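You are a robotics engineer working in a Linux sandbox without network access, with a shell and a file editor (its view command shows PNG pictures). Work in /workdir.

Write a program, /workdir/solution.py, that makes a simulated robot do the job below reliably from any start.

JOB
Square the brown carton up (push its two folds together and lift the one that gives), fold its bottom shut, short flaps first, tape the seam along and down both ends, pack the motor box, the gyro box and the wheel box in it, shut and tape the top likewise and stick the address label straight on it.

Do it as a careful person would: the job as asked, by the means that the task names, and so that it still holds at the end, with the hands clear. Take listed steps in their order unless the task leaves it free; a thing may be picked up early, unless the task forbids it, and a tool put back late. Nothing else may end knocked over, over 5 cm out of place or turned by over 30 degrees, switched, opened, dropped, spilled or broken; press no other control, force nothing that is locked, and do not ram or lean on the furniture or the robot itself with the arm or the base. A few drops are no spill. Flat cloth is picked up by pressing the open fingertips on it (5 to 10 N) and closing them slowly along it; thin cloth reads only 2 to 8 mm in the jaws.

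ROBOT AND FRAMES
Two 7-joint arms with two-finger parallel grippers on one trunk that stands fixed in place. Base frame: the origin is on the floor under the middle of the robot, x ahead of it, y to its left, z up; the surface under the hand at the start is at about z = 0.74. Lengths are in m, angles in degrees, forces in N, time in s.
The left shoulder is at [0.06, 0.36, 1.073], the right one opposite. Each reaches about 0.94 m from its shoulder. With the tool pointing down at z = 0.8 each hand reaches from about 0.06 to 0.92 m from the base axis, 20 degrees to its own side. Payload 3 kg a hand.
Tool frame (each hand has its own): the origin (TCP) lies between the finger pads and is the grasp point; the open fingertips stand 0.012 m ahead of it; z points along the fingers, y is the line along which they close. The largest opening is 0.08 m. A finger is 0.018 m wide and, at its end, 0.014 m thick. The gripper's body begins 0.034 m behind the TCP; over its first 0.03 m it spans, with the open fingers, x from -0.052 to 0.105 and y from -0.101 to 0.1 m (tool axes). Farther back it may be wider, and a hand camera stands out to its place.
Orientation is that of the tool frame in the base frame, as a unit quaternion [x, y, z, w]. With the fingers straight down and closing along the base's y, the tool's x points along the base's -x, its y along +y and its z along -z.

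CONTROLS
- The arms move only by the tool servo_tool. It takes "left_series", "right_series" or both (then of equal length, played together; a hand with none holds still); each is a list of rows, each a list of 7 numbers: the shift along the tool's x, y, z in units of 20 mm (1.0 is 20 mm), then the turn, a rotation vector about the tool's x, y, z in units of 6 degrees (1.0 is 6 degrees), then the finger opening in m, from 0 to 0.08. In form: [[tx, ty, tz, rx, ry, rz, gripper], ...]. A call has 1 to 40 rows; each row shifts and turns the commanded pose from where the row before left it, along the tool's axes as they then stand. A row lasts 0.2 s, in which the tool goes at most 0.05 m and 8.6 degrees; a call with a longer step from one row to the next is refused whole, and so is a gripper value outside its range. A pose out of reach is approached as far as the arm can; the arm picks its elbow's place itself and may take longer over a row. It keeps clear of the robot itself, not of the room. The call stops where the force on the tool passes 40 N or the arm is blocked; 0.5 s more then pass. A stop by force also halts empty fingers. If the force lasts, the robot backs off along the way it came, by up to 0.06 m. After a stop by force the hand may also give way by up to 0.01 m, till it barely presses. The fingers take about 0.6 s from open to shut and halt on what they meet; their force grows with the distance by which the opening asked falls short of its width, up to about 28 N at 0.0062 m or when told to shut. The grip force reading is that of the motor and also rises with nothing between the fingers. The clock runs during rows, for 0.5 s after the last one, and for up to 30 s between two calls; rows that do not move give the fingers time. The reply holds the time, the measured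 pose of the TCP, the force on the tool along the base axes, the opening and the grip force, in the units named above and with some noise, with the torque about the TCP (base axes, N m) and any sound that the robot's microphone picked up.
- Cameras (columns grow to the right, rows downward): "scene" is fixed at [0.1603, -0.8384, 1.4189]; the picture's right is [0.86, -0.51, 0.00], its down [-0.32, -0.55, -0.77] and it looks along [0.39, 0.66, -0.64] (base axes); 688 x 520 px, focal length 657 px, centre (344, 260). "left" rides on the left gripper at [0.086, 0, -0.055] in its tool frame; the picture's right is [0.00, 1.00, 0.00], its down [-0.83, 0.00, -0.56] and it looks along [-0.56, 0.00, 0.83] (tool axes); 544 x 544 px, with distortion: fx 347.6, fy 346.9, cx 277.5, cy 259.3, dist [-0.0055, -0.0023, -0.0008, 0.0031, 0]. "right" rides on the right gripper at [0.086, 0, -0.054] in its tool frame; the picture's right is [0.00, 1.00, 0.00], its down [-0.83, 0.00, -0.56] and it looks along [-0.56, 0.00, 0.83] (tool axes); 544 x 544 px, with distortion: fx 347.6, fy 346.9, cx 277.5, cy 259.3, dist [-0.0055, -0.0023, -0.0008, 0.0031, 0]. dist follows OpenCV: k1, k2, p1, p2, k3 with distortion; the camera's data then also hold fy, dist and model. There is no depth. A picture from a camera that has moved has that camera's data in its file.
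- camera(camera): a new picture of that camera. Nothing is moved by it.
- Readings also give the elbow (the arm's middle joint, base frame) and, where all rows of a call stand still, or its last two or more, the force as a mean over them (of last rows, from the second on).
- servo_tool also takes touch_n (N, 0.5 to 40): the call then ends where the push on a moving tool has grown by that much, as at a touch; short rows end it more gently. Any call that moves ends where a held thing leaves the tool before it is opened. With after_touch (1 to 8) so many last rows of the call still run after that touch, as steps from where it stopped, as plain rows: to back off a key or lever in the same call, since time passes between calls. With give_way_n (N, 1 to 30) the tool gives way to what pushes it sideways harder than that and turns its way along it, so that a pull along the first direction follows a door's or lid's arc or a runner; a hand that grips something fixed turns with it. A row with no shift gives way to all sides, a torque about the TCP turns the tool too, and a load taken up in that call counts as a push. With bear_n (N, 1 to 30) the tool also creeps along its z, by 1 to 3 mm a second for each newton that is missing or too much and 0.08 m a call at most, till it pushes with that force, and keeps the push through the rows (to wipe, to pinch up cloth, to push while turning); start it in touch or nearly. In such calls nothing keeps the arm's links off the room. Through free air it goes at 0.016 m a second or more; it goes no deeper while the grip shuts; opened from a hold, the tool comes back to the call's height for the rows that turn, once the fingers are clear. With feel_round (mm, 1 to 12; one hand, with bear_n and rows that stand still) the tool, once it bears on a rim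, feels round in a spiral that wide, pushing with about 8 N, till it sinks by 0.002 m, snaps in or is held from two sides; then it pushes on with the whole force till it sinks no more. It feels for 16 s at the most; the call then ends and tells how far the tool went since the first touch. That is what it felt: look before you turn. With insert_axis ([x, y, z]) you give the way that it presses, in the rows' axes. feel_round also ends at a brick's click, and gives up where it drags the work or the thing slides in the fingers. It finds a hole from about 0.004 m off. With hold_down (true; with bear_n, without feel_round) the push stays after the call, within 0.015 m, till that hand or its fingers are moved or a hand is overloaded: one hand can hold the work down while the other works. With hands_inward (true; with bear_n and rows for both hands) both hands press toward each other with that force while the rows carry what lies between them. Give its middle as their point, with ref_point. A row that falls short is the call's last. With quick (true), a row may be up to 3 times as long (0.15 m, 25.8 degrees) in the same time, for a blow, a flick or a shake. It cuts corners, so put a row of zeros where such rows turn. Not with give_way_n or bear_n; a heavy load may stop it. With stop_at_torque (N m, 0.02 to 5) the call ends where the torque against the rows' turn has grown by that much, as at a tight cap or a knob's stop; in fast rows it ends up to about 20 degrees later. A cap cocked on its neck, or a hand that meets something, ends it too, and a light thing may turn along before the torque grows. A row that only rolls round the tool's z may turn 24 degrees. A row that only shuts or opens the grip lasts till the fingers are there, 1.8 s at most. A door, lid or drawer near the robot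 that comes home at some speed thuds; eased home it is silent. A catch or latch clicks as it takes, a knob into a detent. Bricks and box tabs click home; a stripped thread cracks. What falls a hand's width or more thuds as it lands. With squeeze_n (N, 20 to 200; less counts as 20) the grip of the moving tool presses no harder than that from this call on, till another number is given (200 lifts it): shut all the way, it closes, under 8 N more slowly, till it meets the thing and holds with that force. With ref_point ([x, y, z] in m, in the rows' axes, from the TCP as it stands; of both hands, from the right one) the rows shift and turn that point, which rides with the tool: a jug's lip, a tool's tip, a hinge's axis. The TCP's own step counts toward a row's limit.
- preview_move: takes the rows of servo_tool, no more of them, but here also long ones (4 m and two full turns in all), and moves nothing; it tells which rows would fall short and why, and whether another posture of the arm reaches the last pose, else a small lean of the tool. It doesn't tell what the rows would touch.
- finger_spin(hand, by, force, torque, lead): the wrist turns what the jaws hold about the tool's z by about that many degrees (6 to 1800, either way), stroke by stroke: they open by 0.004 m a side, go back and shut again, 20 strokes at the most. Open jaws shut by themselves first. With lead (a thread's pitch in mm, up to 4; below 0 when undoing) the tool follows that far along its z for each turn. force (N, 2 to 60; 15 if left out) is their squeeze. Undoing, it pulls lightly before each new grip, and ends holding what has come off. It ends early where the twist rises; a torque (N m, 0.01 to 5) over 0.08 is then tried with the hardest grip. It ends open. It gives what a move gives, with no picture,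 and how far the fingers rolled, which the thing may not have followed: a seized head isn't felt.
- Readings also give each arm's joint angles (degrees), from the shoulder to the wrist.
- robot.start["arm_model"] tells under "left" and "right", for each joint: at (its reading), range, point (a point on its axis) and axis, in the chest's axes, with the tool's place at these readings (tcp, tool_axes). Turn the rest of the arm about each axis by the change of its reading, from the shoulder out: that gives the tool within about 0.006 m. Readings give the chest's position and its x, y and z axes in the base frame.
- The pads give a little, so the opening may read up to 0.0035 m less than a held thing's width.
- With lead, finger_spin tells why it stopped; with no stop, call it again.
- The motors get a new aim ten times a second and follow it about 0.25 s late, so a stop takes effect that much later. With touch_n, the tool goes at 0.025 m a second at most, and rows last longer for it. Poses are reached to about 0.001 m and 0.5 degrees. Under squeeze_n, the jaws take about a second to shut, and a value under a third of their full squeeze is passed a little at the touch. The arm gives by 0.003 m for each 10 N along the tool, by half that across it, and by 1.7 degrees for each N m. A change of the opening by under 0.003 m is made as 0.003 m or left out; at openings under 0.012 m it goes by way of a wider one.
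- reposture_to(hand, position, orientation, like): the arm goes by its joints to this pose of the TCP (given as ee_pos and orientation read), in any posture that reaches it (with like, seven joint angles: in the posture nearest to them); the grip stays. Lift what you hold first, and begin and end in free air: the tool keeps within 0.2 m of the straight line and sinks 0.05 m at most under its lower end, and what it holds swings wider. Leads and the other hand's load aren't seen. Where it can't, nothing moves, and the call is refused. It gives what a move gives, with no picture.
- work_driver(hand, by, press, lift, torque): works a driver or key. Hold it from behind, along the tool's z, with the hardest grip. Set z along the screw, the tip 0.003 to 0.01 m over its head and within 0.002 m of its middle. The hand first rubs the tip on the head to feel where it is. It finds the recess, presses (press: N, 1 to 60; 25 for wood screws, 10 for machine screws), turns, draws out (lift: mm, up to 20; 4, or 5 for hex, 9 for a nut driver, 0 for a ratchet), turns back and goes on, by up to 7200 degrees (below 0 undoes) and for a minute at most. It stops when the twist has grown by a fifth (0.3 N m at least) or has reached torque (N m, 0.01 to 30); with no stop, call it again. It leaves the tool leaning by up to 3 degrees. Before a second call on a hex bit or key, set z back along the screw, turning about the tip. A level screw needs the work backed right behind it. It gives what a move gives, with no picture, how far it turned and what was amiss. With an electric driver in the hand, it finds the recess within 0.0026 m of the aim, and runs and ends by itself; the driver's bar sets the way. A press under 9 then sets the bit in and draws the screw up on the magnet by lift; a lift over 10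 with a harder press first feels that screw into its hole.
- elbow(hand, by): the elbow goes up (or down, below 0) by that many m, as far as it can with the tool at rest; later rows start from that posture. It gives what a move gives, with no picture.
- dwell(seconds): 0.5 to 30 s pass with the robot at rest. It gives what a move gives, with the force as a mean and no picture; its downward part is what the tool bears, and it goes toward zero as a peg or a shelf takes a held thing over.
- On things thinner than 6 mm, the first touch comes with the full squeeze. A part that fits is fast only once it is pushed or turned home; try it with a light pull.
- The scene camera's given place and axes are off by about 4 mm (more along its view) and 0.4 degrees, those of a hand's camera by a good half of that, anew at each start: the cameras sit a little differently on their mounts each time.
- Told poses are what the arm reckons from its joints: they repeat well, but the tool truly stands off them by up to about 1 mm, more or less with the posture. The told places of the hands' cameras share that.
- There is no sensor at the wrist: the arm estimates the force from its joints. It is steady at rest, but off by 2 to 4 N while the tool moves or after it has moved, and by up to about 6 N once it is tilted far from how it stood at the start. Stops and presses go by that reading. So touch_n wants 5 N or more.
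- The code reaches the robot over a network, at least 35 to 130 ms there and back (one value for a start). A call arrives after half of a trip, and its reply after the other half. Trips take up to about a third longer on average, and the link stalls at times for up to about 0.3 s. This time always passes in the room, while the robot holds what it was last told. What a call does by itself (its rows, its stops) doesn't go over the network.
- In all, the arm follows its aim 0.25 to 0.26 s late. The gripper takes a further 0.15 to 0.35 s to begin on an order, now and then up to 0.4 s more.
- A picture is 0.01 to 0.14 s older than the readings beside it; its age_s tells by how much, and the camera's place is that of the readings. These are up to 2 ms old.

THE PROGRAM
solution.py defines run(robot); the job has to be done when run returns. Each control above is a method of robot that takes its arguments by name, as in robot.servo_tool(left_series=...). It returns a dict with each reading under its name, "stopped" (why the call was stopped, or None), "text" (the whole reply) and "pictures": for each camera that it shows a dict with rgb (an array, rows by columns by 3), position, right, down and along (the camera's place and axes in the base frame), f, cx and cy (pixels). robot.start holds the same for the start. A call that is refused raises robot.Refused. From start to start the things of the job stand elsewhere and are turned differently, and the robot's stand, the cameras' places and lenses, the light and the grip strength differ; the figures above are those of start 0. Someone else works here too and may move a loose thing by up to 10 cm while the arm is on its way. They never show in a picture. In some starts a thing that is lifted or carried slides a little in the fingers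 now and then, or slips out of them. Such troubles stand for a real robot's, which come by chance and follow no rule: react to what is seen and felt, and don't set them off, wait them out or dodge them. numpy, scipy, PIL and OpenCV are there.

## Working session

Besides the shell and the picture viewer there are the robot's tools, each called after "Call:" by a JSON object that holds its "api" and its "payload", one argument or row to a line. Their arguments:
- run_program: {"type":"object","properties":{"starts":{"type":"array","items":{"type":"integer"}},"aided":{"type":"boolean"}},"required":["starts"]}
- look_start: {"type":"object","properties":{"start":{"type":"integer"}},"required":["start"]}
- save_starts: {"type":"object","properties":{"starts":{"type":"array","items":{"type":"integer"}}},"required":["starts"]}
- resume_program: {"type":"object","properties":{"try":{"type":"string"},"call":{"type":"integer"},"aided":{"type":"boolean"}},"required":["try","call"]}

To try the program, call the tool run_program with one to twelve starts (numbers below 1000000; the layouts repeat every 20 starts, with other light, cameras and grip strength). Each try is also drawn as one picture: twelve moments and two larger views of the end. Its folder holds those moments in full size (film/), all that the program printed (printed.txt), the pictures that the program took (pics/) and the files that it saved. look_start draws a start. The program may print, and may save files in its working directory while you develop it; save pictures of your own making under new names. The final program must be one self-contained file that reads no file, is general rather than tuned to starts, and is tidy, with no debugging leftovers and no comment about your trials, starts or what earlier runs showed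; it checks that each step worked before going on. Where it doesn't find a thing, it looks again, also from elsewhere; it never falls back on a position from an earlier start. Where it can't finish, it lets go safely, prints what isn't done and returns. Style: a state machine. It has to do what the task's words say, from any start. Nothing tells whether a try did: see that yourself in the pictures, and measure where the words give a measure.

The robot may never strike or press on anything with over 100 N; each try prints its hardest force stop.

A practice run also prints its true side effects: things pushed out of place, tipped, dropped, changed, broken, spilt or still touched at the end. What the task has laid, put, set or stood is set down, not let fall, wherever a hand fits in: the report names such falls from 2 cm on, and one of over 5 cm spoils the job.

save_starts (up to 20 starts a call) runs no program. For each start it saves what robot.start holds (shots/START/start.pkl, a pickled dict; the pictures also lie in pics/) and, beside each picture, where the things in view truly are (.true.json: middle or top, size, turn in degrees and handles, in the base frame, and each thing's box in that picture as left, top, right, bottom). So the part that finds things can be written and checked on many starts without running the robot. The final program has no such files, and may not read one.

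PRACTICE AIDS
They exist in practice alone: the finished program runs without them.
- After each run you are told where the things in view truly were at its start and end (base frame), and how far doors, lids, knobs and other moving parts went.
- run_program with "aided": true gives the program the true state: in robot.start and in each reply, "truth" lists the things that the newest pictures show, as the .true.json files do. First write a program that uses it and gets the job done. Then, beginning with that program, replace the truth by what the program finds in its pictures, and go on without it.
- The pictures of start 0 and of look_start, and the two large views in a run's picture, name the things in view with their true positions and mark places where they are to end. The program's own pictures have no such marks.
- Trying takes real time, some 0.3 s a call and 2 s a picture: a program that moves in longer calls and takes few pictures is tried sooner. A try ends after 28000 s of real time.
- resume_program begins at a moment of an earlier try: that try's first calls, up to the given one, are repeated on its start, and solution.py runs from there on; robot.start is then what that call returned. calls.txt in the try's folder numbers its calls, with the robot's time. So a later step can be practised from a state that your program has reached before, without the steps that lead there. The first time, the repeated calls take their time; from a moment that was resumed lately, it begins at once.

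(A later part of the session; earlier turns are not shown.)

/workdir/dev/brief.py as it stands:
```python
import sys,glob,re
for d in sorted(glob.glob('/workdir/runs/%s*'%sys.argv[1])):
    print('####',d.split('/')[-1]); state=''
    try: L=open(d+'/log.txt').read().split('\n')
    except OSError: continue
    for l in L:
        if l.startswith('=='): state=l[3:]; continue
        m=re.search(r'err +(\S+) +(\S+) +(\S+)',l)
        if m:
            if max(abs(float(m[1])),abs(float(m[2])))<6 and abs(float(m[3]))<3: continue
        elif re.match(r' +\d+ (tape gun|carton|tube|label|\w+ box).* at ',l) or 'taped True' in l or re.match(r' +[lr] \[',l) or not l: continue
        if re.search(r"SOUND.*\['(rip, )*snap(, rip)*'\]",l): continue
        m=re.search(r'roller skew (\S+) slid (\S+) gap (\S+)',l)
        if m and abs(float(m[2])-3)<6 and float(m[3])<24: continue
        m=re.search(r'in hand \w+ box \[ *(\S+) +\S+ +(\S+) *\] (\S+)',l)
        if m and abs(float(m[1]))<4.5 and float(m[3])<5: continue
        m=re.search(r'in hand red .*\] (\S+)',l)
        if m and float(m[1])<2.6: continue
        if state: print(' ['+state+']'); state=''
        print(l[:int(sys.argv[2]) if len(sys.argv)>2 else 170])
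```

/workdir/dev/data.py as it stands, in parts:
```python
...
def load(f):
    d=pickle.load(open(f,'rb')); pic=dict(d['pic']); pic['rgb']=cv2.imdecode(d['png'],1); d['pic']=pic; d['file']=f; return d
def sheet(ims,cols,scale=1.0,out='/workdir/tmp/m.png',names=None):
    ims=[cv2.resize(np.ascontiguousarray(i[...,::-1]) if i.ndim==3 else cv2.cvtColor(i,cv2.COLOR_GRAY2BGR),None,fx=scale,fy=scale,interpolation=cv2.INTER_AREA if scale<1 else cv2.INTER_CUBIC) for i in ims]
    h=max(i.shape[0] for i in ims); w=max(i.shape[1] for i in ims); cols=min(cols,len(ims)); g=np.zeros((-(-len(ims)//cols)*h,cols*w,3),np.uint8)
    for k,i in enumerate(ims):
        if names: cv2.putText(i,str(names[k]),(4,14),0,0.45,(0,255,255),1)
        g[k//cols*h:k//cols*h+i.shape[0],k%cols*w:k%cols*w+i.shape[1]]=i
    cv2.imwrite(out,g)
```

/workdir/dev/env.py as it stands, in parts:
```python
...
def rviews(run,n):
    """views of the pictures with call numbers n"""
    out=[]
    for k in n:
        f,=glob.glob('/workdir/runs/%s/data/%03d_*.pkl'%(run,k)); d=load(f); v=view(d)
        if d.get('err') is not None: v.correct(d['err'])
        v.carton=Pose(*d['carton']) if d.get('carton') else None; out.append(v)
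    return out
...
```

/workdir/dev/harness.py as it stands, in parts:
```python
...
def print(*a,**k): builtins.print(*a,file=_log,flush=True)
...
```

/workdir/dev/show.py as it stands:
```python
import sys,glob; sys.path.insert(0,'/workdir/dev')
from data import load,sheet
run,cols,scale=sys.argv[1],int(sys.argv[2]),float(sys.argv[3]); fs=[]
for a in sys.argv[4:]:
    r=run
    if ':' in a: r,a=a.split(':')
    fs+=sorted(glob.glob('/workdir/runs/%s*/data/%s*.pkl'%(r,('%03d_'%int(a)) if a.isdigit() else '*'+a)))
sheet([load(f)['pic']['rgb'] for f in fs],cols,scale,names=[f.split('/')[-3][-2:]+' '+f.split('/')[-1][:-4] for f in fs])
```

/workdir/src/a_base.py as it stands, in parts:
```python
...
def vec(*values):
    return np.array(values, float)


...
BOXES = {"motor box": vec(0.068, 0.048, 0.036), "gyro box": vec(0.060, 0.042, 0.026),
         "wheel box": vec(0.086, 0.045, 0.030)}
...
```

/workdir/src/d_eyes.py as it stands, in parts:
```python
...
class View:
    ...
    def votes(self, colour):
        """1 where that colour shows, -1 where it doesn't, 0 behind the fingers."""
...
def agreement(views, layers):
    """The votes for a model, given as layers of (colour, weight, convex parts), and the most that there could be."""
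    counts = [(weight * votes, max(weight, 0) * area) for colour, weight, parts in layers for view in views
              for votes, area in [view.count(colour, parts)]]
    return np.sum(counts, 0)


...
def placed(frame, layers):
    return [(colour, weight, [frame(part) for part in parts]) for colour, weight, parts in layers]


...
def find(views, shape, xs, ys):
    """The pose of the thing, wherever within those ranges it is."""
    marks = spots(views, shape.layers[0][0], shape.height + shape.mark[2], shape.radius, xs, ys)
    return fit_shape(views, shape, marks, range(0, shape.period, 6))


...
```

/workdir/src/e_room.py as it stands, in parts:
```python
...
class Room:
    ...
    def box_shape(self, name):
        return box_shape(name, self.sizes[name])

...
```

View /workdir/tmp/m1.png

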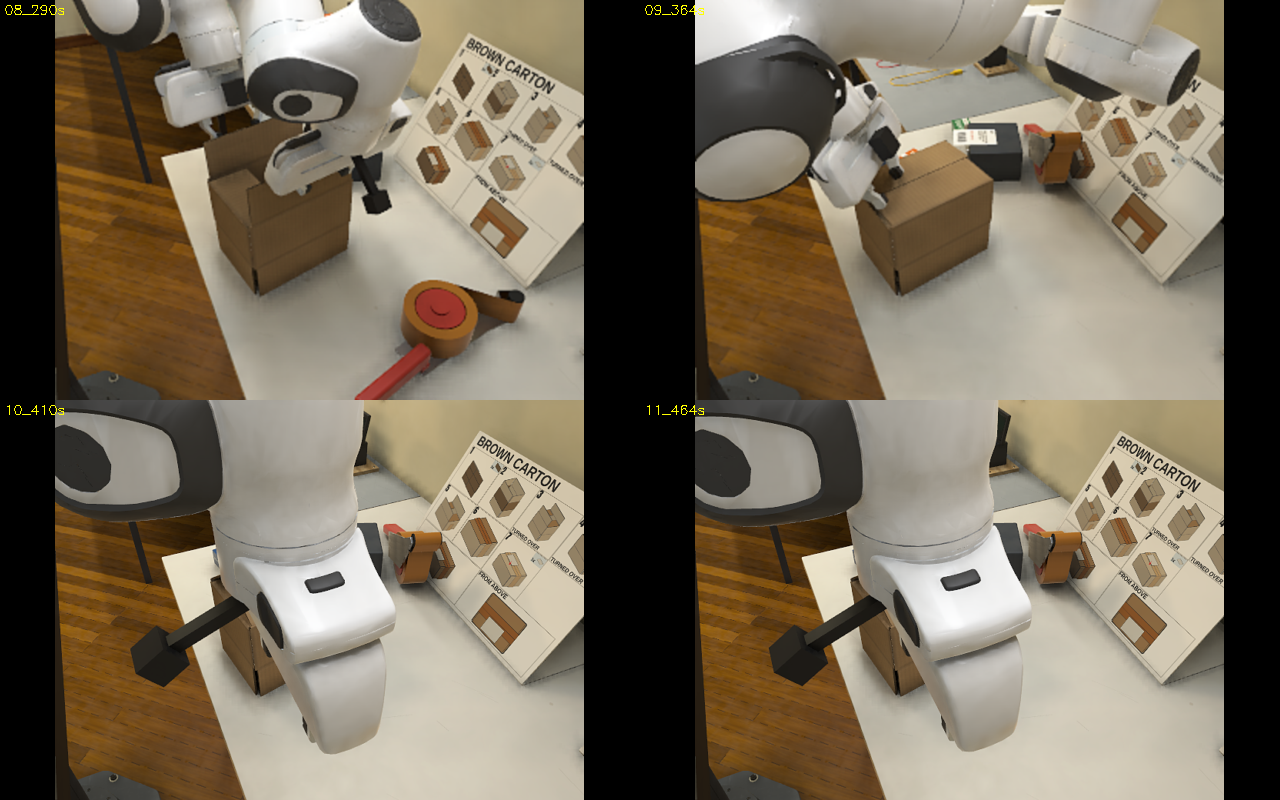

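```bash
cd /workdir && ls runs/138_start224/data | grep find_gun | head -4; python3 dev/show.py 138_start224 4 0.7 $(ls runs/138_start224/data | grep find_gun | head -4 | cut -c1-3) 138_start228:297 138_start228:303 138_start228:314 138_start228:317; sed -n '150,265p' src/d_eyes.py
```

```text
182_find_gun_left.pkl
184_find_gun_right.pkl
187_find_gun_left.pkl
189_find_gun_right.pkl
    """Where, within those ranges, most of a disc at that height has the colour."""
    step = 0.004
    xs, ys = np.arange(*xs, step), np.arange(*ys, step)
    image = mean_seen(mosaic(views, lambda view: view.votes(colour) + 1, xs, ys, z)).astype(np.float32)
    size = 2 * round(radius / step) + 1
    disc = cv2.getStructuringElement(cv2.MORPH_ELLIPSE, (size, size)).astype(np.float32)
    image = cv2.filter2D(image, -1, disc, borderType=cv2.BORDER_CONSTANT)
    found, least = [], image.max() / 2
    while len(found) < count and image.max() > least:
        i, j = np.unravel_index(image.argmax(), image.shape)
        found.append(vec(xs[i], ys[j], 0))
        cv2.circle(image, (int(j), int(i)), size, 0, -1)
    return found


def agreement(views, layers):
    """The votes for a model, given as layers of (colour, weight, convex parts), and the most that there could be."""
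    counts = [(weight * votes, max(weight, 0) * area) for colour, weight, parts in layers for view in views
              for votes, area in [view.count(colour, parts)]]
    return np.sum(counts, 0)


def fit(views, model, guesses, steps):
    """The model's values that suit the views best, and how well they do (1 at best)."""
    loss = lambda values: -agreement(views, model(*values))[0]
    values = vec(*min(guesses, key=loss))
    for scale in (1, 0.4, 0.12):
        simplex = values + scale * np.vstack([np.zeros(len(values)), np.diag(steps)])
        options = dict(initial_simplex=simplex, maxfev=22 * len(values))
        values = minimize(loss, values, method="Nelder-Mead", options=options).x
    votes, most = agreement(views, model(*values))
    return values, votes / max(most, 1)


class Shape(NamedTuple):
    """How a rigid thing looks, in its own frame."""
    name: str
    height: float  # of its frame
    layers: list
    mark: np.ndarray  # the middle of a patch in the first layer's colour
    radius: float  # of that patch
    least: float  # agreement by which it counts as found
    period: int = 360


LABEL = corners((-0.045, -0.03, 0), (0.045, 0.03, 0))
LABEL_ON_FEEDER, LABEL_ON_CARTON = place(-0.038, 0, 0), place(0, 0.032, LID)

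FLAT = Shape("carton", TABLE, [("card", 1, [corners((-FLAT_LENGTH, -FLAT_WIDTH, 0.002), (FLAT_LENGTH, FLAT_WIDTH, 0.009))])],
             0.01 * Z, 0.12, 0.7, 180)
CORE = ROLL + circle(0.037, 24) + 0.026 * Z
GUN = Shape("tape gun", GUN_HEIGHT, [("red", 1, [HANDLE, CORE])], ROLL + 0.026 * Z, 0.037, 0.5)


def feeder_layers(label):
    """The dark feeder, less the label that lies on it at that pose."""
    return [("dark", 1, [corners((-0.059, -0.06, -0.075), (0.059, 0.06, 0)), label(LABEL)]), ("dark", -2, [label(LABEL)])]


FEEDER = Shape("label feeder", TABLE + 0.075, feeder_layers(LABEL_ON_FEEDER), -0.025 * Z, 0.06, 0.4)
STUCK_LABEL = Shape("label", ON_BOTTOM + LID, [("white", 2, [LABEL]), ("white", -1, [LABEL + 0.007 * np.sign(LABEL)])],
                    ORIGIN, 0.03, 0.3, 180)


def placed(frame, layers):
    return [(colour, weight, [frame(part) for part in parts]) for colour, weight, parts in layers]


def box_shape(name, size, floor=TABLE):
    return Shape(name, floor + size[2] / 2, [(name, 1, [corners(-size / 2, size / 2)])], size / 2 * Z, 0.03, 0.15, 180)


def fallen_gun_shape(rest):
    """The gun resting that way. On its back, its plate hides most of the roll."""
    roll, red = ROLL_RIMS, [HANDLE]
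    if rest == "upright":
        red = [HANDLE, CORE]
    elif rest == "on its back":
        roll, red = roll[roll[:, 1] > 0.038], [np.minimum(HANDLE, 0.013), CORE[CORE[:, 1] > 0.038] * vec(1, 1, -1)]
    mark = vec(*GUN_RESTS[rest](roll.mean(0))[:2], 0.055)
    return Shape("tape gun", TABLE, placed(GUN_RESTS[rest], [("warm", 1, [roll]), ("red", 2, red)]), mark, 0.035, 0.4)


def fit_shape(views, shape, marks, yaws):
    """The pose of the thing, whose mark is near one of those points."""
    def pose(x, y, yaw):
        return put(shape.mark, vec(x, y, shape.height + shape.mark[2]), turned(Z, wrap(yaw)))

    def model(*values):
        return placed(pose(*values), shape.layers)

    fits = [fit(views, model, [(*mark[:2], yaw) for yaw in yaws], (0.012, 0.012, 8)) for mark in marks]
    values, quality = max(fits, key=lambda fitted: agreement(views, model(*fitted[0]))[0], default=(ORIGIN, 0))
    if quality < shape.least:
        raise Unseen(shape.name)
    return pose(*values)


def find(views, shape, xs, ys):
    """The pose of the thing, wherever within those ranges it is."""
    marks = spots(views, shape.layers[0][0], shape.height + shape.mark[2], shape.radius, xs, ys)
    return fit_shape(views, shape, marks, range(0, shape.period, 6))


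def find_near(views, shape, pose, within=0.13):
    x, y, _ = pose(shape.mark)
    return find(views, shape, (x - within, x + within), (y - within, y + within))


def find_again(views, shape, pose, within=0.012):
    """The pose of the thing from close by; it has to be about where it was."""
    found = fit_shape(views, shape, [pose(shape.mark)], [pose.yaw])
    expect(apart(found, pose) < within and found.angle_to(pose) < 10, f"the {shape.name} has moved")
    return found
```

View /workdir/tmp/m.png

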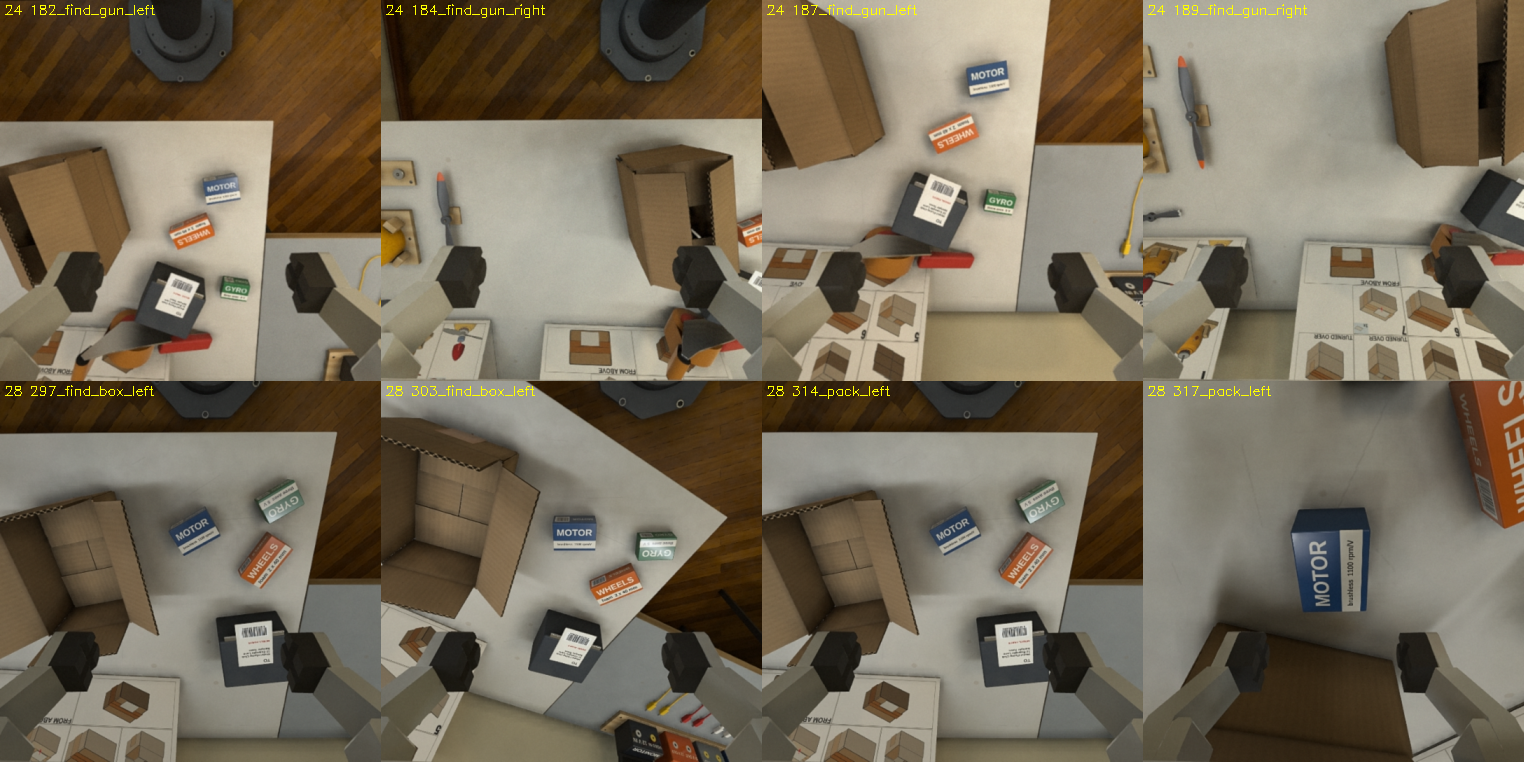

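```bash
cd /workdir && grep -n "^BOXES" -A3 src/*.py; grep -n "^def above" -A8 src/c_moves.py; grep -n "^def viewpoint" -A8 src/c_moves.py; grep -n "^def around" -A8 src/c_moves.py; sed -n '/^class View/,/^def find_mount_error/p' src/d_eyes.py; sed -n 10,28p src/d_eyes.py; cat dev/env.py
```

```text
src/a_base.py:133:BOXES = {"motor box": vec(0.068, 0.048, 0.036), "gyro box": vec(0.060, 0.042, 0.026),
src/a_base.py-134-         "wheel box": vec(0.086, 0.045, 0.030)}
src/a_base.py-135-FLOOR, STACK = 2 * BOARD - LID, 0.07  # in the carton's frame, and how high boxes may be stacked on it
src/a_base.py-136-
242:def above(point, attempt=0):
243-    """A viewpoint over that point of the table; each further attempt looks from elsewhere."""
244-    bearing, elevation = ((180, 76), (150, 68), (210, 68))[attempt % 3]
245-    return viewpoint(vec(np.clip(point[0], 0.42, 0.7), point[1], TABLE), bearing, elevation, 0.42)
246-
247-
248-def around(pose, attempt=0):
249-    """Viewpoints for both hands, across opposite corners of the carton."""
250-    bearing = 65 + wrap(pose.yaw - 15, 90) + (0, -18, 18)[attempt % 3]
224:def viewpoint(target, bearing, elevation, distance):
225-    """The hand whose camera sees the target from that bearing, clear of its own fingers."""
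226-    back = vec(cos(bearing), sin(bearing), 0)
227-    eye = target + distance * (back * cos(elevation) + Z * sin(elevation))
228-    along = -back * cos(elevation - 8) - Z * sin(elevation - 8)
229-    return Pose(eye, axes(along, np.cross(back, Z))) @ CAMERA.inverse()
230-
231-
232-def on_label(x, z, pitch):
248:def around(pose, attempt=0):
249-    """Viewpoints for both hands, across opposite corners of the carton."""
250-    bearing = 65 + wrap(pose.yaw - 15, 90) + (0, -18, 18)[attempt % 3]
251-    return {hand: viewpoint(pose.p, bearing - 180 * (hand == RIGHT), 48, 0.33 + 0.03 * (attempt > 0)) for hand in HANDS}
252-
253-
254-def from_the_right(pose):
255-    """A viewpoint for the right hand while the left one is at the carton."""
256-    return viewpoint(pose.p, pose.yaw - 80, 50, 0.33)
class View:
    """A hand camera's picture, with its colours taken relative to the white table."""

    def __init__(self, picture, hand, opening, white=None):
        self.hand = hand
        self.eye = Pose(vec(*picture["position"]), np.column_stack([picture[axis] for axis in ("right", "down", "along")]))
        self.focal, self.centre = vec(picture["f"], picture.get("fy", picture["f"])), vec(picture["cx"], picture["cy"])
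        self.dist = vec(*picture.get("dist", [0] * 5))
        light = np.log(cv2.GaussianBlur(np.asarray(picture["rgb"], np.float32), (0, 0), 0.8) + 8)
        tones = np.stack([light[..., 0] - light[..., 1], light[..., 1] - light[..., 2], light[..., 1]])
        self.white = table_tones(tones, picture["rgb"]) if white is None else white
        self.red, self.yellow, self.bright = tones - self.white[:, None, None]
        self.free = np.ones(self.bright.shape, np.uint8)
        finger = corners((-0.013, opening / 2 - 0.003, -0.034), (0.014, opening / 2 + 0.03, 0.016))
        for part in (finger, finger * vec(1, -1, 1), corners((-0.02, -0.1, -0.04), (0.023, 0.1, -0.033))):
            self.hide(hand(part))
        self.maps = {}

    def hide(self, part):
        """Leaves out what lies behind that convex part."""
        cv2.fillConvexPoly(self.free, cv2.convexHull(self.pixels(part).astype(np.int32)), 0)

    def without_floor(self, front, left):
        """Leaves out what is seen past the table's front and left edges."""
        pixels = np.dstack(np.meshgrid(*map(np.arange, self.free.shape[::-1])))
        rays = np.insert((pixels - self.centre) / self.focal, 2, 1, axis=2) @ self.eye.R.T
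        points = self.eye.p + rays * (TABLE - self.eye.p[2]) / np.minimum(rays[..., 2:], -0.01)
        self.free[(points[..., 0] < front) | (points[..., 1] > left)] = 0
        return self

    def correct(self, mount_error):
        self.eye = Pose(self.eye(mount_error), self.eye.R)
        return self

    def votes(self, colour):
        """1 where that colour shows, -1 where it doesn't, 0 behind the fingers."""
        if colour not in self.maps:
            match = COLOURS[colour](self.red, self.yellow, self.bright).astype(np.float32)
            if colour in BOXES:
                glare = ramp(self.bright, 0.15, 0.3)
                match = np.maximum(bridged(match, int(5.5 / (self.eye.p[2] - TABLE))), glare / 2)
            self.maps[colour] = (2 * match - 1) * self.free
        return self.maps[colour]

    def pixels(self, points):
        local = (points - self.eye.p) @ self.eye.R
        xy = local[..., :2] / np.maximum(local[..., 2:], 0.01)
        k1, k2, p1, p2, _ = self.dist
        r2 = np.minimum((xy ** 2).sum(-1, keepdims=True), 2)
        tangential = vec(p2, p1)
        distorted = xy * (1 + k1 * r2 + k2 * r2 ** 2 + 2 * (xy @ tangential)[..., None]) + r2 * tangential
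        return distorted * self.focal + self.centre

    def sample(self, image, points):
        """The image's values at those points; nan where they aren't seen."""
        pixels = self.pixels(points).astype(np.float32)
        rows = pixels.reshape(-1, pixels.shape[-2], 2)
        image = np.where(self.free, image, np.float32("nan"))
        return cv2.remap(image, rows, None, cv2.INTER_LINEAR, borderValue=math.nan).reshape(pixels.shape[:-1])

    def count(self, colour, parts):
        """The sum of the votes within the outline of those convex parts, and the outline's area."""
        outlines = [self.pixels(part) for part in parts]
        points, size = np.vstack(outlines), self.free.shape[::-1]
        low, high = (np.clip(corner, 0, size).astype(int) for corner in (points.min(0), points.max(0) + 2))
        if (high <= low).any():
            return 0.0, 0
        mask = np.zeros((high - low)[::-1], np.uint8)
        for outline in outlines:
            cv2.fillConvexPoly(mask, cv2.convexHull((16 * (outline - low)).astype(np.int32)), 1, shift=4)
        area = cv2.countNonZero(mask)
        return cv2.mean(self.votes(colour)[low[1]:high[1], low[0]:high[0]], mask)[0] * area, area

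    def shows(self, colour, part):
        votes, area = self.count(colour, [part])
        return votes > 0.1 * area


PADS = np.array([[0.002, -0.0445, 0.0004], [0.002, 0.0445, 0.0004]])  # the middles of the dark pads, with the jaws wide open


def find_mount_error(views):
        filled.append(cv2.morphologyEx(image, cv2.MORPH_CLOSE, line | line[::-1, ::-1]))
    return np.max(filled, 0)


# How well a pixel's redness, yellowness and brightness suit a colour.
COLOURS = {
    "card": lambda r, y, b: (ramp(r, 0.04, 0.11) * ramp(y, 0.07, 0.15) * ramp(r, 0.5, 0.42)
                             * np.maximum(ramp(y, 0.52, 0.44), ramp(b, -0.8, -0.65))),
    "red": lambda r, y, b: ramp(r - np.maximum(y, 0), 0.15, 0.3),
    "warm": lambda r, y, b: ramp(r, 0.15, 0.3),
    "motor box": lambda r, y, b: ramp(-r - y, 0.15, 0.27),
    "gyro box": lambda r, y, b: (np.maximum(ramp(y - r, 0.12, 0.28), ramp(b, -0.1, 0.05) * ramp(y - r, 0.02, 0.06))
                                 * ramp(r, -0.03, -0.09)),
    "wheel box": lambda r, y, b: (np.maximum(ramp(r, 0.42, 0.5), ramp(r - y / 2, 0.09, 0.15))
                                  * ramp(y, -0.02, 0.03) * ramp(r + b, -0.9, -0.7)),
    "dark": lambda r, y, b: ramp(b, -0.4, -0.6) * ramp(np.abs(r + 0.04), 0.16, 0.1) * ramp(np.abs(y + 0.05), 0.2, 0.13),
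    "white": lambda r, y, b: ramp(b, -0.55, -0.35) * ramp(np.hypot(r, y), 0.2, 0.1),
}

import sys,glob,os; sys.path.insert(0,'/workdir/dev')
exec(''.join(open('/workdir/src/'+f).read() for f in ('a_base.py','b_arms.py','c_moves.py','d_eyes.py','e_room.py')))
from data import load,sheet
from lay import truth
exec(open('/workdir/dev/scene.py').read())
np.set_printoptions(suppress=True,precision=3,linewidth=200)
def files(s,pat='survey'): return sorted(glob.glob('/workdir/runs/04[678]_start%d/data/*%s*.pkl'%(20+s,pat)))
def view(d):
    if isinstance(d,str): d=load(d)
    p=d['pic']; H=Pose(*d['hand']) if 'hand' in d else Pose(vec(*p['position']),np.column_stack([p[a] for a in('right','down','along')]))@CAMERA.inverse()
    v=View(p,H,d.get('gap',0.08),d.get('white')); v.rgb=p['rgb']; v.T=d['T']; v.cam=d['cam']; return v
def views(s,pat='survey'):
    E={h:find_mount_error([view(f) for f in files(s)+files(s,'near') if f.endswith(h+'.pkl')]) for h in HANDS}
    return [v.correct(E[v.cam]) for v in [view(f) for f in files(s,pat) if 'scene' not in f]]
exec(open('/workdir/dev/ctruth.py').read())
def overlay(v,parts):
    im=v.rgb.astype(np.uint8).copy()
    for p in parts: cv2.polylines(im,[cv2.convexHull(v.pixels(p).astype(np.int32))],True,(0,255,0),1)
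    return im
def rviews(run,n):
    """views of the pictures with call numbers n"""
    out=[]
    for k in n:
        f,=glob.glob('/workdir/runs/%s/data/%03d_*.pkl'%(run,k)); d=load(f); v=view(d)
        if d.get('err') is not None: v.correct(d['err'])
        v.carton=Pose(*d['carton']) if d.get('carton') else None; out.append(v)
    return out
import pickle
def unplain(o):
    if type(o) is tuple and len(o)==3 and isinstance(o[0],str):
        if o[0]=='__pose__': return Pose(o[1],o[2])
        if o[0]=='__obj__': x=object.__new__(globals()[o[1]]); x.__dict__.update(unplain(o[2])); return x
    if isinstance(o,dict): return {k:unplain(v) for k,v in o.items()}
    if type(o) in(list,tuple): return type(o)(unplain(v) for v in o)
    return o
def ck(run,n): return unplain(pickle.load(open(glob.glob('/workdir/runs/%s/ck_%03d_*.pkl'%(run,n))[0],'rb'))['job'])
```

```bash
cd /workdir && grep -H "FOUND [012] " runs/*/log.txt | cut -c1-150 | tail -40; for s in 229 230 233; do python3 dev/brief.py 138_start$s 170 | grep -v "^ *[0-9]* t=" | grep -v fit_shape | tail -32; done
```

```text
runs/115_start103/log.txt:   FOUND 2 [0.3    0.1171 0.753 ] 142 true [0.302, 0.118, 0.753] -39.0 0
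runs/115_start107/log.txt:   FOUND 2 [0.3814 0.2068 0.753 ] 130 true [0.382, 0.207, 0.753] -50.0 0
runs/115_start107/log.txt:   FOUND 2 [0.347  0.1342 0.753 ] 130 true [0.348, 0.135, 0.753] -51.0 0
runs/115_start109/log.txt:   FOUND 2 [0.3304 0.1126 0.758 ] 150 true [0.331, 0.114, 0.758] -31.0 0
runs/138_start228/log.txt:   FOUND 1 [ 0.4947 -0.0479  0.764 ] 118 true [0.495, -0.046, 0.758] 120.0 0
runs/138_start228/log.txt:   FOUND 1 [ 0.4949 -0.0478  0.764 ] 120 true [0.495, -0.046, 0.758] 120.0 0
runs/138_start228/log.txt:   FOUND 1 [ 0.4951 -0.048   0.764 ] 117 true [0.495, -0.046, 0.758] 120.0 0
runs/138_start228/log.txt:   FOUND 1 [ 0.4955 -0.0483  0.764 ] 118 true [0.495, -0.046, 0.758] 120.0 0
runs/138_start229/log.txt:   FOUND 2 [0.3102 0.1141 0.758 ] 148 true [0.311, 0.115, 0.758] -32.0 0
runs/138_start230/log.txt:   FOUND 2 [0.3155 0.1246 0.758 ] 39 true [0.316, 0.123, 0.758] 38.0 0
runs/138_start230/log.txt:   FOUND 2 [0.2884 0.1118 0.758 ] 43 true [0.289, 0.111, 0.758] 43.0 0
runs/138_start231/log.txt:   FOUND 2 [0.3179 0.0711 0.753 ] 141 true [0.32, 0.07, 0.753] 141.0 0
   454 taped False
   459 taped False
check_tape: the tape does not hold the seam from end to end
 [take_gun call 477 t=946]
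   STOP 481 stopped in row 3 (left hand): the force on the tool passed its limit at 41 N (the readings are from after the stop); the commanded pose is now the measured on
take_gun: a move was stopped in row 3 (left hand): the force on the tool passed its limit at 41 N
 [tape call 495 t=971]
   roller skew 0 slid 3.3 gap 25.9
 [put_gun_back call 522 t=1028]
   STOP 523 stopped in row 18 (right hand): the held thing left the tool; the commanded pose is now the measured one
   SOUND 523 ['thud']
put_gun_back: a thing has slipped out of the fingers
 [put_gun_back call 528 t=1036]
put_gun_back: the tape gun was not found
 [find_gun call 537 t=1052]
   FOUND on its edge [ 0.6831 -0.2772  0.7862] -65 true [0.682, -0.277, 0.786] -66.0 90
   hemmed ([(array([ 0.6973, -0.3081]), -65), (array([ 0.5573, -0.3081]), -35)], np.float64(0.011403411844343533)) 0.7s
 [find_gun call 564 t=1102]
   FOUND on its back [ 0.6006 -0.2821  0.7665] -69 true [0.597, -0.282, 0.767] -70.0 176
   hemmed ([(array([ 0.6047, -0.3182]), -69), (array([ 0.5847, -0.3482]), -54)], np.float64(0.0691384387633061)) 1.0s
 [find_gun call 590 t=1145]
   FOUND on its back [ 0.5724 -0.3111  0.7665] -54 true [0.569, -0.311, 0.767] -55.0 176
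   hemmed ([(array([ 0.5857, -0.3449]), -54), (array([ 0.4157, -0.3149]), -39)], np.float64(0.06913843876330611)) 1.1s
 [find_gun call 617 t=1196]
   FOUND on its back [ 0.3958 -0.2855  0.7665] -40 true [0.393, -0.287, 0.767] -40.0 176
   hemmed None 0.0s
 [find_gun call 649 t=1274]
   FOUND upright [ 0.5631 -0.337   0.769 ] -5 true [0.561, -0.337, 0.769] -5.0 0
 [take_label call 683 t=1320]
   STOP 697 stopped in row 1 (left hand): the force on the tool passed its limit at 40 N (the readings are from after the stop); the commanded pose is now the measured on
 [check_label call 722 t=1413]
end 732 1434.1 not done: []
#### 138_start230
 [make_room call 35 t=66]
make_room: the gyro box was not found
 [make_room call 54 t=97]
   STOP 60 stopped in row 4 (left hand): the force on the tool passed its limit at 40 N (the readings are from after the stop); the commanded pose is now the measured one
 [make_room call 66 t=119]
   NOTE 70 ['left hand out of reach, approached as far as the arm can: row 2 (row 2: joint 4 at its end (1 is at the shoulder); short by 0.007 m and 0.0 degrees)']
make_room: the left hand fell short
 [survey call 74 t=131]
   84 gyro box at 0.305 0.211 32 err  -0.6  -2.3   4.4 q0.68
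 [pack call 317 t=660]
   326 motor box at 0.307 0.149 96 err   1.6  13.1  58.4 q0.89
   329 motor box at 0.310 0.148 101 err   2.9  10.3  63.3 q0.84
   STOP 332 stopped in row 2 (left hand): the force on the tool passed its limit at 40 N (the readings are from after the stop); the commanded pose is now the measured on
   STOP 333 stopped in row 3 (left hand): the force on the tool passed its limit at 40 N (the readings are from after the stop); the commanded pose is now the measured on
   STOP 334 stopped in row 5 (left hand): the force on the tool passed its limit at 40 N (the readings are from after the stop); the commanded pose is now the measured on
pack: a move was stopped in row 5 (left hand): the force on the tool passed its limit at 40 N
 [find_box call 338 t=688]
   FOUND 2 [0.3155 0.1246 0.758 ] 39 true [0.316, 0.123, 0.758] 38.0 0
 [pack call 369 t=731]
   STOP 384 stopped in row 5 (left hand): the held thing left the tool; the commanded pose is now the measured one
pack: a thing has slipped out of the fingers
 [find_box call 389 t=759]
   FOUND 2 [0.2884 0.1118 0.758 ] 43 true [0.289, 0.111, 0.758] 43.0 0
 [check_label call 642 t=1276]
end 652 1296.8 not done: []
 [put_gun_back call 422 t=915]
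   STOP 423 stopped in row 15 (right hand): the held thing left the tool; the commanded pose is now the measured one
   SOUND 423 ['thud']
put_gun_back: a thing has slipped out of the fingers
 [put_gun_back call 428 t=923]
put_gun_back: the tape gun was not found
 [find_gun call 437 t=939]
   FOUND on its rim [ 0.5896 -0.2833  0.7903] -111 true [0.587, -0.284, 0.789] -111.0 90
   hemmed ([(array([ 0.5765, -0.3169]), -111), (array([ 0.6465, -0.4169]), -96)], np.float64(0.011403411844343533)) 0.7s
   STOP 463 stopped in row 15 (right hand): the force on the tool passed its limit at 40 N (the readings are from after the stop); the commanded pose is now the measured 
find_gun: a move was stopped in row 15 (right hand): the force on the tool passed its limit at 40 N
 [find_gun call 467 t=989]
   FOUND on its rim [ 0.6213 -0.3347  0.7903] -102 true [0.619, -0.335, 0.789] -103.0 90
   hemmed ([(array([ 0.6136, -0.3699]), -102), (array([ 0.5036, -0.3999]), -117)], np.float64(0.011403411844343533)) 0.7s
 [find_gun call 493 t=1038]
   FOUND on its rim [ 0.5244 -0.3662  0.7903] -119 true [0.521, -0.366, 0.789] -119.0 90
   hemmed ([(array([ 0.5071, -0.3979]), -119), (array([ 0.5771, -0.4779]), -119)], np.float64(0.011403411844343533)) 0.6s
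 [find_gun call 519 t=1087]
   FOUND on its back [ 0.5632 -0.4204  0.7665] -135 true [0.56, -0.419, 0.767] -136.0 176
   hemmed ([(array([ 0.5319, -0.4387]), -135), (array([ 0.4819, -0.4387]), -135)], np.float64(0.06913843876330611)) 1.1s
 [find_gun call 545 t=1134]
   FOUND on its back [ 0.519  -0.4197  0.7665] -135 true [0.516, -0.417, 0.767] -135.0 176
   hemmed None 0.0s
   STOP 570 stopped in row 6 (right hand): the held thing left the tool; the commanded pose is now the measured one
find_gun: a thing has slipped out of the fingers
 [find_gun call 575 t=1178]
   FOUND on its back [ 0.5336 -0.4208  0.7665] -134 true [0.531, -0.418, 0.767] -134.0 176
   hemmed None 0.0s
 [find_gun call 606 t=1250]
   FOUND upright [ 0.4933 -0.527   0.769 ] -9 true [0.491, -0.527, 0.769] -9.0 0
 [check_label call 677 t=1390]
end 688 1413.0 not done: []
```

```bash
cd /workdir && cat > tmp/vb.py <<'E'
exec(open('/workdir/dev/env.py').read())
vs=rviews('138_start228',[297,300,303])+rviews('138_start230',[326,329])
ims=[];ms=[]
for v in vs:
    ims.append(v.rgb.astype(np.uint8)); m=((v.votes('motor box')+1)*127).astype(np.uint8); ms.append(np.dstack([m]*3))
sheet(ims+ms,5,0.55)
name='motor box'
for up in range(3):
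    size=vec(*np.delete(BOXES[name],up),BOXES[name][up]); sh=box_shape(name,size)
    p=find(vs[:3],sh,(0.4,0.6),(-0.15,0.05)); print(up,p.p,p.yaw,agreement(vs[:3],placed(p,sh.layers)))
E
python3 tmp/vb.py
```

```text
0 [ 0.488 -0.044  0.774] 120.4099212023523 [5861.31 7539.  ]
1 [ 0.495 -0.048  0.764] 118.64510235753731 [6864.022 8491.   ]
2 [ 0.497 -0.047  0.758] 119.80507689466901 [6591.276 9345.   ]
```

View /workdir/tmp/m.png

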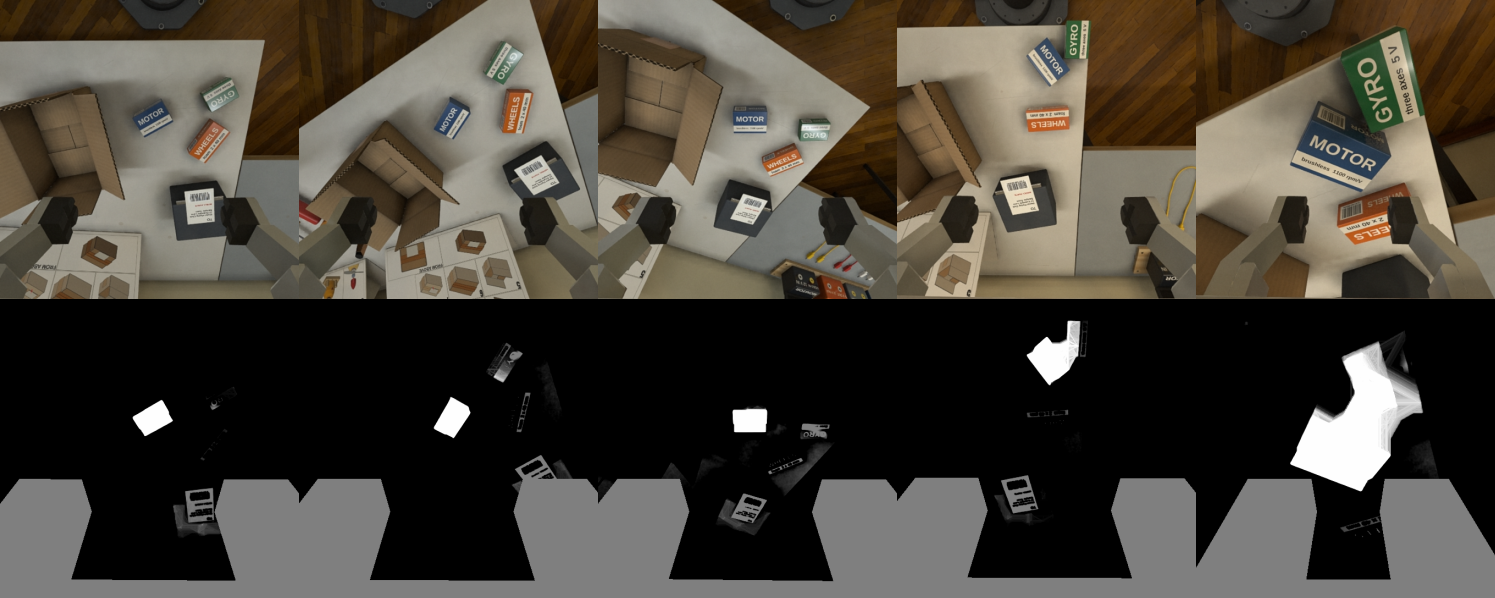

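```bash
cd /workdir && ls -d runs/*/data | wc -l; ls runs/1[23]*/data/*pack_left.pkl | wc -l; df -h . | tail -1; cat > tmp/cs.py <<'E'
exec(open('/workdir/dev/env.py').read())
import random,collections
fs=[f for f in glob.glob('/workdir/runs/1[1-3]*/data/*_left.pkl') if any(k in f for k in('pack','make_room','find_box'))]
random.seed(0); random.shuffle(fs); print(len(fs))
d=load(fs[0]); print(type(d['T']), str(d['T'])[:400])
E
python3 tmp/cs.py; sed -n 1,11p src/d_eyes.py; sed -n '/^def find_in_carton/,/^def find_gun_grip/p' src/d_eyes.py
```

```text
213
327
/dev/vda        252G   11G   71G  13% /
657
<class 'dict'> {'C': {'name': 'brown carton', 'centre': [0.54, -0.151, 0.742], 'size': [0.19, 0.089, 0.004], 'yaw': -100.0, 'tilt': 0, 'foot_top_z': [0.74, 0.743]}, 'motor box': {'name': 'motor box', 'centre': [0.334, 0.134, 0.758], 'size': [0.068, 0.048, 0.036], 'yaw': -35.0, 'tilt': 0, 'foot_top_z': [0.74, 0.776]}, 'gyro box': {'name': 'gyro box', 'centre': [0.375, 0.161, 0.753], 'size': [0.06, 0.042, 0.026], 

# ---------------------------------------------------------------- seeing

def bridged(image, reach):
    """The image with its gaps filled, where they are at most twice that many pixels wide in some direction."""
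    filled = []
    for angle in range(0, 180, 30):
        line, way = np.zeros((2 * reach + 1,) * 2, np.uint8), np.round(reach * vec(cos(angle), sin(angle))).astype(int)
        cv2.line(line, (reach - way).tolist(), (reach + way).tolist(), 1)
        filled.append(cv2.morphologyEx(image, cv2.MORPH_CLOSE, line | line[::-1, ::-1]))
    return np.max(filled, 0)
def find_in_carton(views, name, carton):
    """The end of the open carton (1 is far, -1 near) toward which that box lies in it."""
    shape = box_shape(name, BOXES[name], TABLE + 0.02)._replace(least=0.3)
    x, y, _ = carton.inverse()(find_near(views, shape, carton, LENGTH).p)
    expect(abs(x) < LENGTH and abs(y) < WIDTH, name, Unseen)
    return 1 if x > 0 else -1


def find_slip(view, colour, body, ways):
    """How far a body, given in the hand's frame, has tipped between the fingers and slid those ways."""
    def slip(pitch, *slides):
        return Pose(np.dot(slides, ways), turned(Y, pitch))

    def model(*values):
        return [(colour, 1, [(view.hand @ slip(*values))(body)])]

    guesses = [(pitch, slide, *[0] * len(ways[1:])) for pitch in range(-40, 41, 5) for slide in (0, -0.008, 0.008)]
    values, quality = fit([view], model, guesses, [3] + [0.003] * len(ways))
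    expect(quality > 0.15, "thing in the hand", Unseen)
    return slip(*values)


def find_gun_grip(view):
```

```bash
cd /workdir && sed -n '/== make_room/,/== place_flat/p' runs/138_start230/log.txt | grep -v "^ *[lr] \[" | cut -c1-170 | head -40; sed -n '/def best_slide/,/def places/p;/def shift_of/,/def gun_hemmed_in/p' src/e_room.py
```

```text
== make_room call 13 t=15
   16 motor box at 0.329 -0.039 10 err  -0.9  -1.2   0.8 q0.73
   23 motor box at 0.291 -0.001 10 err   0.5   1.2   1.4 q0.94
== make_room call 24 t=39
   27 motor box at 0.291 -0.001 10 err   0.6   0.8   0.7 q0.85
   34 motor box at 0.312 0.157 38 err   1.2   1.3  -0.1 q0.95
== make_room call 35 t=66
   38 fit_shape: the gyro box was not found q0.00
make_room: the gyro box was not found
  41 t=78  l[0.334 0.057 0.827] F[-1 2 2] g33.5 j4=154| r[0.441 -0.520 1.080] F[-0 1 -0] g80.0 j4=142|  lw=2
== survey call 42 t=79
   52 carton at 0.528 -0.218 80 err  -0.8  -0.2  -0.4 q0.96
   52 tape gun at 0.443 -0.482 12 err  -0.6   0.3   0.3 q0.91
   52 label feeder at 0.614 0.085 12 err   1.5   1.3   0.4 q0.78
   52 motor box at 0.310 0.161 39 err   2.4   5.5   0.7 q0.87
   52 gyro box at 0.306 0.211 31 err  -0.9  -1.7   2.6 q0.75
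   52 wheel box at 0.422 0.137 94 err  -1.4   0.3  -0.2 q0.94
== make_room call 54 t=97
   57 motor box at 0.313 0.157 39 err   2.5   1.1   0.8 q0.92
   STOP 60 stopped in row 4 (left hand): the force on the tool passed its limit at 40 N (the readings are from after the stop); the commanded pose is now the measured one
   65 motor box at 0.314 0.139 39 err   1.2   1.0   1.1 q0.95
== make_room call 66 t=119
   69 gyro box at 0.306 0.208 29 err  -0.1   0.7   0.9 q0.97
   NOTE 70 ['left hand out of reach, approached as far as the arm can: row 2 (row 2: joint 4 at its end (1 is at the shoulder); short by 0.007 m and 0.0 degrees)']
make_room: the left hand fell short
  73 t=130  l[0.305 0.210 0.812] F[-2 1 2] g34.3 j4=174| r[0.441 -0.521 1.080] F[-1 -1 1] g80.0 j4=142|  lw=2 | C [0.54, -0.151, 0.742] yaw -100.0 tilt 0
== survey call 74 t=131
   84 carton at 0.528 -0.218 80 err  -1.0  -0.0  -0.4 q0.96
   84 tape gun at 0.444 -0.482 12 err  -0.0  -0.5   0.2 q0.90
   84 label feeder at 0.612 0.085 12 err  -0.6   1.1  -0.4 q0.84
   84 motor box at 0.313 0.141 39 err   1.5   3.1   0.8 q0.75
   84 gyro box at 0.305 0.211 32 err  -0.6  -2.3   4.4 q0.68
   84 wheel box at 0.421 0.138 93 err  -2.4  -0.6  -1.1 q0.93
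== make_room call 87 t=149
   90 gyro box at 0.306 0.208 29 err  -0.1   0.6   0.6 q0.98
   97 gyro box at 0.276 0.191 -1 err   1.4  -0.6  -0.1 q0.98
== make_room call 98 t=171
== place_flat call 101 t=176
    def shift_of(self, name, carton, keep_clear, obstacle):
        """The way to slide a box to where it is out of the way and can be taken, with the touch and opening for it."""
        size, box = self.sizes[name], level(self.boxes[name])
        body, blocks = footprint(*size[:2] / 2), self.box_blocks(name) + [obstacle]
        shifts = grid((box.p[0] - 0.16, box.p[0] + 0.16), (box.p[1] - 0.08, box.p[1] + 0.16))

        def clearance(turn):
            return np.min([self.clearance(turn(body), shifts, blocks), self.on_table(turn(body), shifts),
                           Block(turn, size[:2] / 2, size[2]).clearance(keep_clear, -shifts),
                           np.maximum(*(clear for _, clear in self.grasps(name, turn, carton, shifts)))], 0)

        return self.best_slide(LEFT, box, body, size, blocks, shifts, clearance)

    def gun_hemmed_in(self, rest, gun, carton):
    def best_slide(self, hand, start, body, top, blocks, shifts, clearance):
        """The way to slide a body to where the clearance for its turn is good, with the touch on its top and the opening."""
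        touches = [(touch, opening, underside(touch(hand_points(opening)))) for touch, opening in touches_on(top)]
        goals, options = [], []
        for by in range(-90, 91, 15):
            turn = twist(Z, start.yaw + by)
            score = worth(clearance(turn)) - 0.06 * np.linalg.norm(shifts - start.p, axis=1) - 5e-5 * abs(by)
            goals += [(score[i], turn.shifted(shifts[i])) for i in np.argsort(-score)[:6]]
        lies_free = min(self.clearance(start(body), also=blocks)[0], SCANT)
        for score, goal in goals:
            way = [start, *between([start, goal])]
            trail = self.clearance(np.vstack([pose(body) for pose in way]), also=blocks)[0] - lies_free
            for touch, opening, outline in touches:
                clear = self.clearance(np.vstack([pose(outline) for pose in way[::3] + way[-1:]]), also=blocks)[0]
                if clear > SCANT / 2:
                    clear -= max(strain(hand, pose @ touch) for pose in (start, goal))
                    merit = score + 3 * min(trail, 0) + worth(min(clear, 0.01)) + 0.04 * opening - 0.01 * touch.R[2, 2]
                    options.append((merit, [start, goal], touch, opening))
        return max(options, key=lambda option: option[0], default=())[1:]


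GUN_OUTLINE = np.vstack([ROLL_RIMS, frame_points(HANDLE[0], HANDLE[-1], 0.015),
                         frame_points((0.13, -0.044, -0.028), (0.203, -0.02, 0.028), 0.015)])
WORK_MIDDLE = vec(0.52, -0.17, 0)
TIP_YAW = -92  # of the tube when it is tipped
TIP_YAWS = TIP_YAW - 6, TIP_YAW, TIP_YAW + 6
TUBE_ON_FLAT = place(-0.03, 0, ON_SIDE - TABLE)


def handy_yaw(points):
    """The yaw of a seam there from which on the right arm has room for the gun at its near end."""
    x, y = (points - WORK_MIDDLE).T[:2]
    return 16 - 115 * x + 55 * y - 180 * y ** 2


def awkward_tip(shifts, yaw):
    """How much the wrists are cramped when they tip the tube there."""
    x, y = shifts.T[:2]
    outside = np.maximum(0.47 - x, 0) + np.maximum(x - 0.58, 0) + np.maximum(np.abs(y + 0.17) - 0.12, 0)
    return 0.4 * outside + 0.0015 * np.maximum(np.abs(yaw - TIP_YAW - 35 * (y + 0.19)) - 6, 0)


def strain(hand, pose):
    """A cost, as a loss of clearance, for a wrist far from the middle of its range."""
    angle = abs(wrist_angle(hand, pose)[0] - WRIST_MIDDLE)
    return 1e-5 * angle + 0.002 * max(angle - 135, 0)


def open_carton(carton):
    return Block(carton, (0.102, 0.128), 0.16)


def shut_carton(carton):
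    return Block(carton, (0.102, 0.075), carton.p[2] + LID + 0.003 - TABLE)
```

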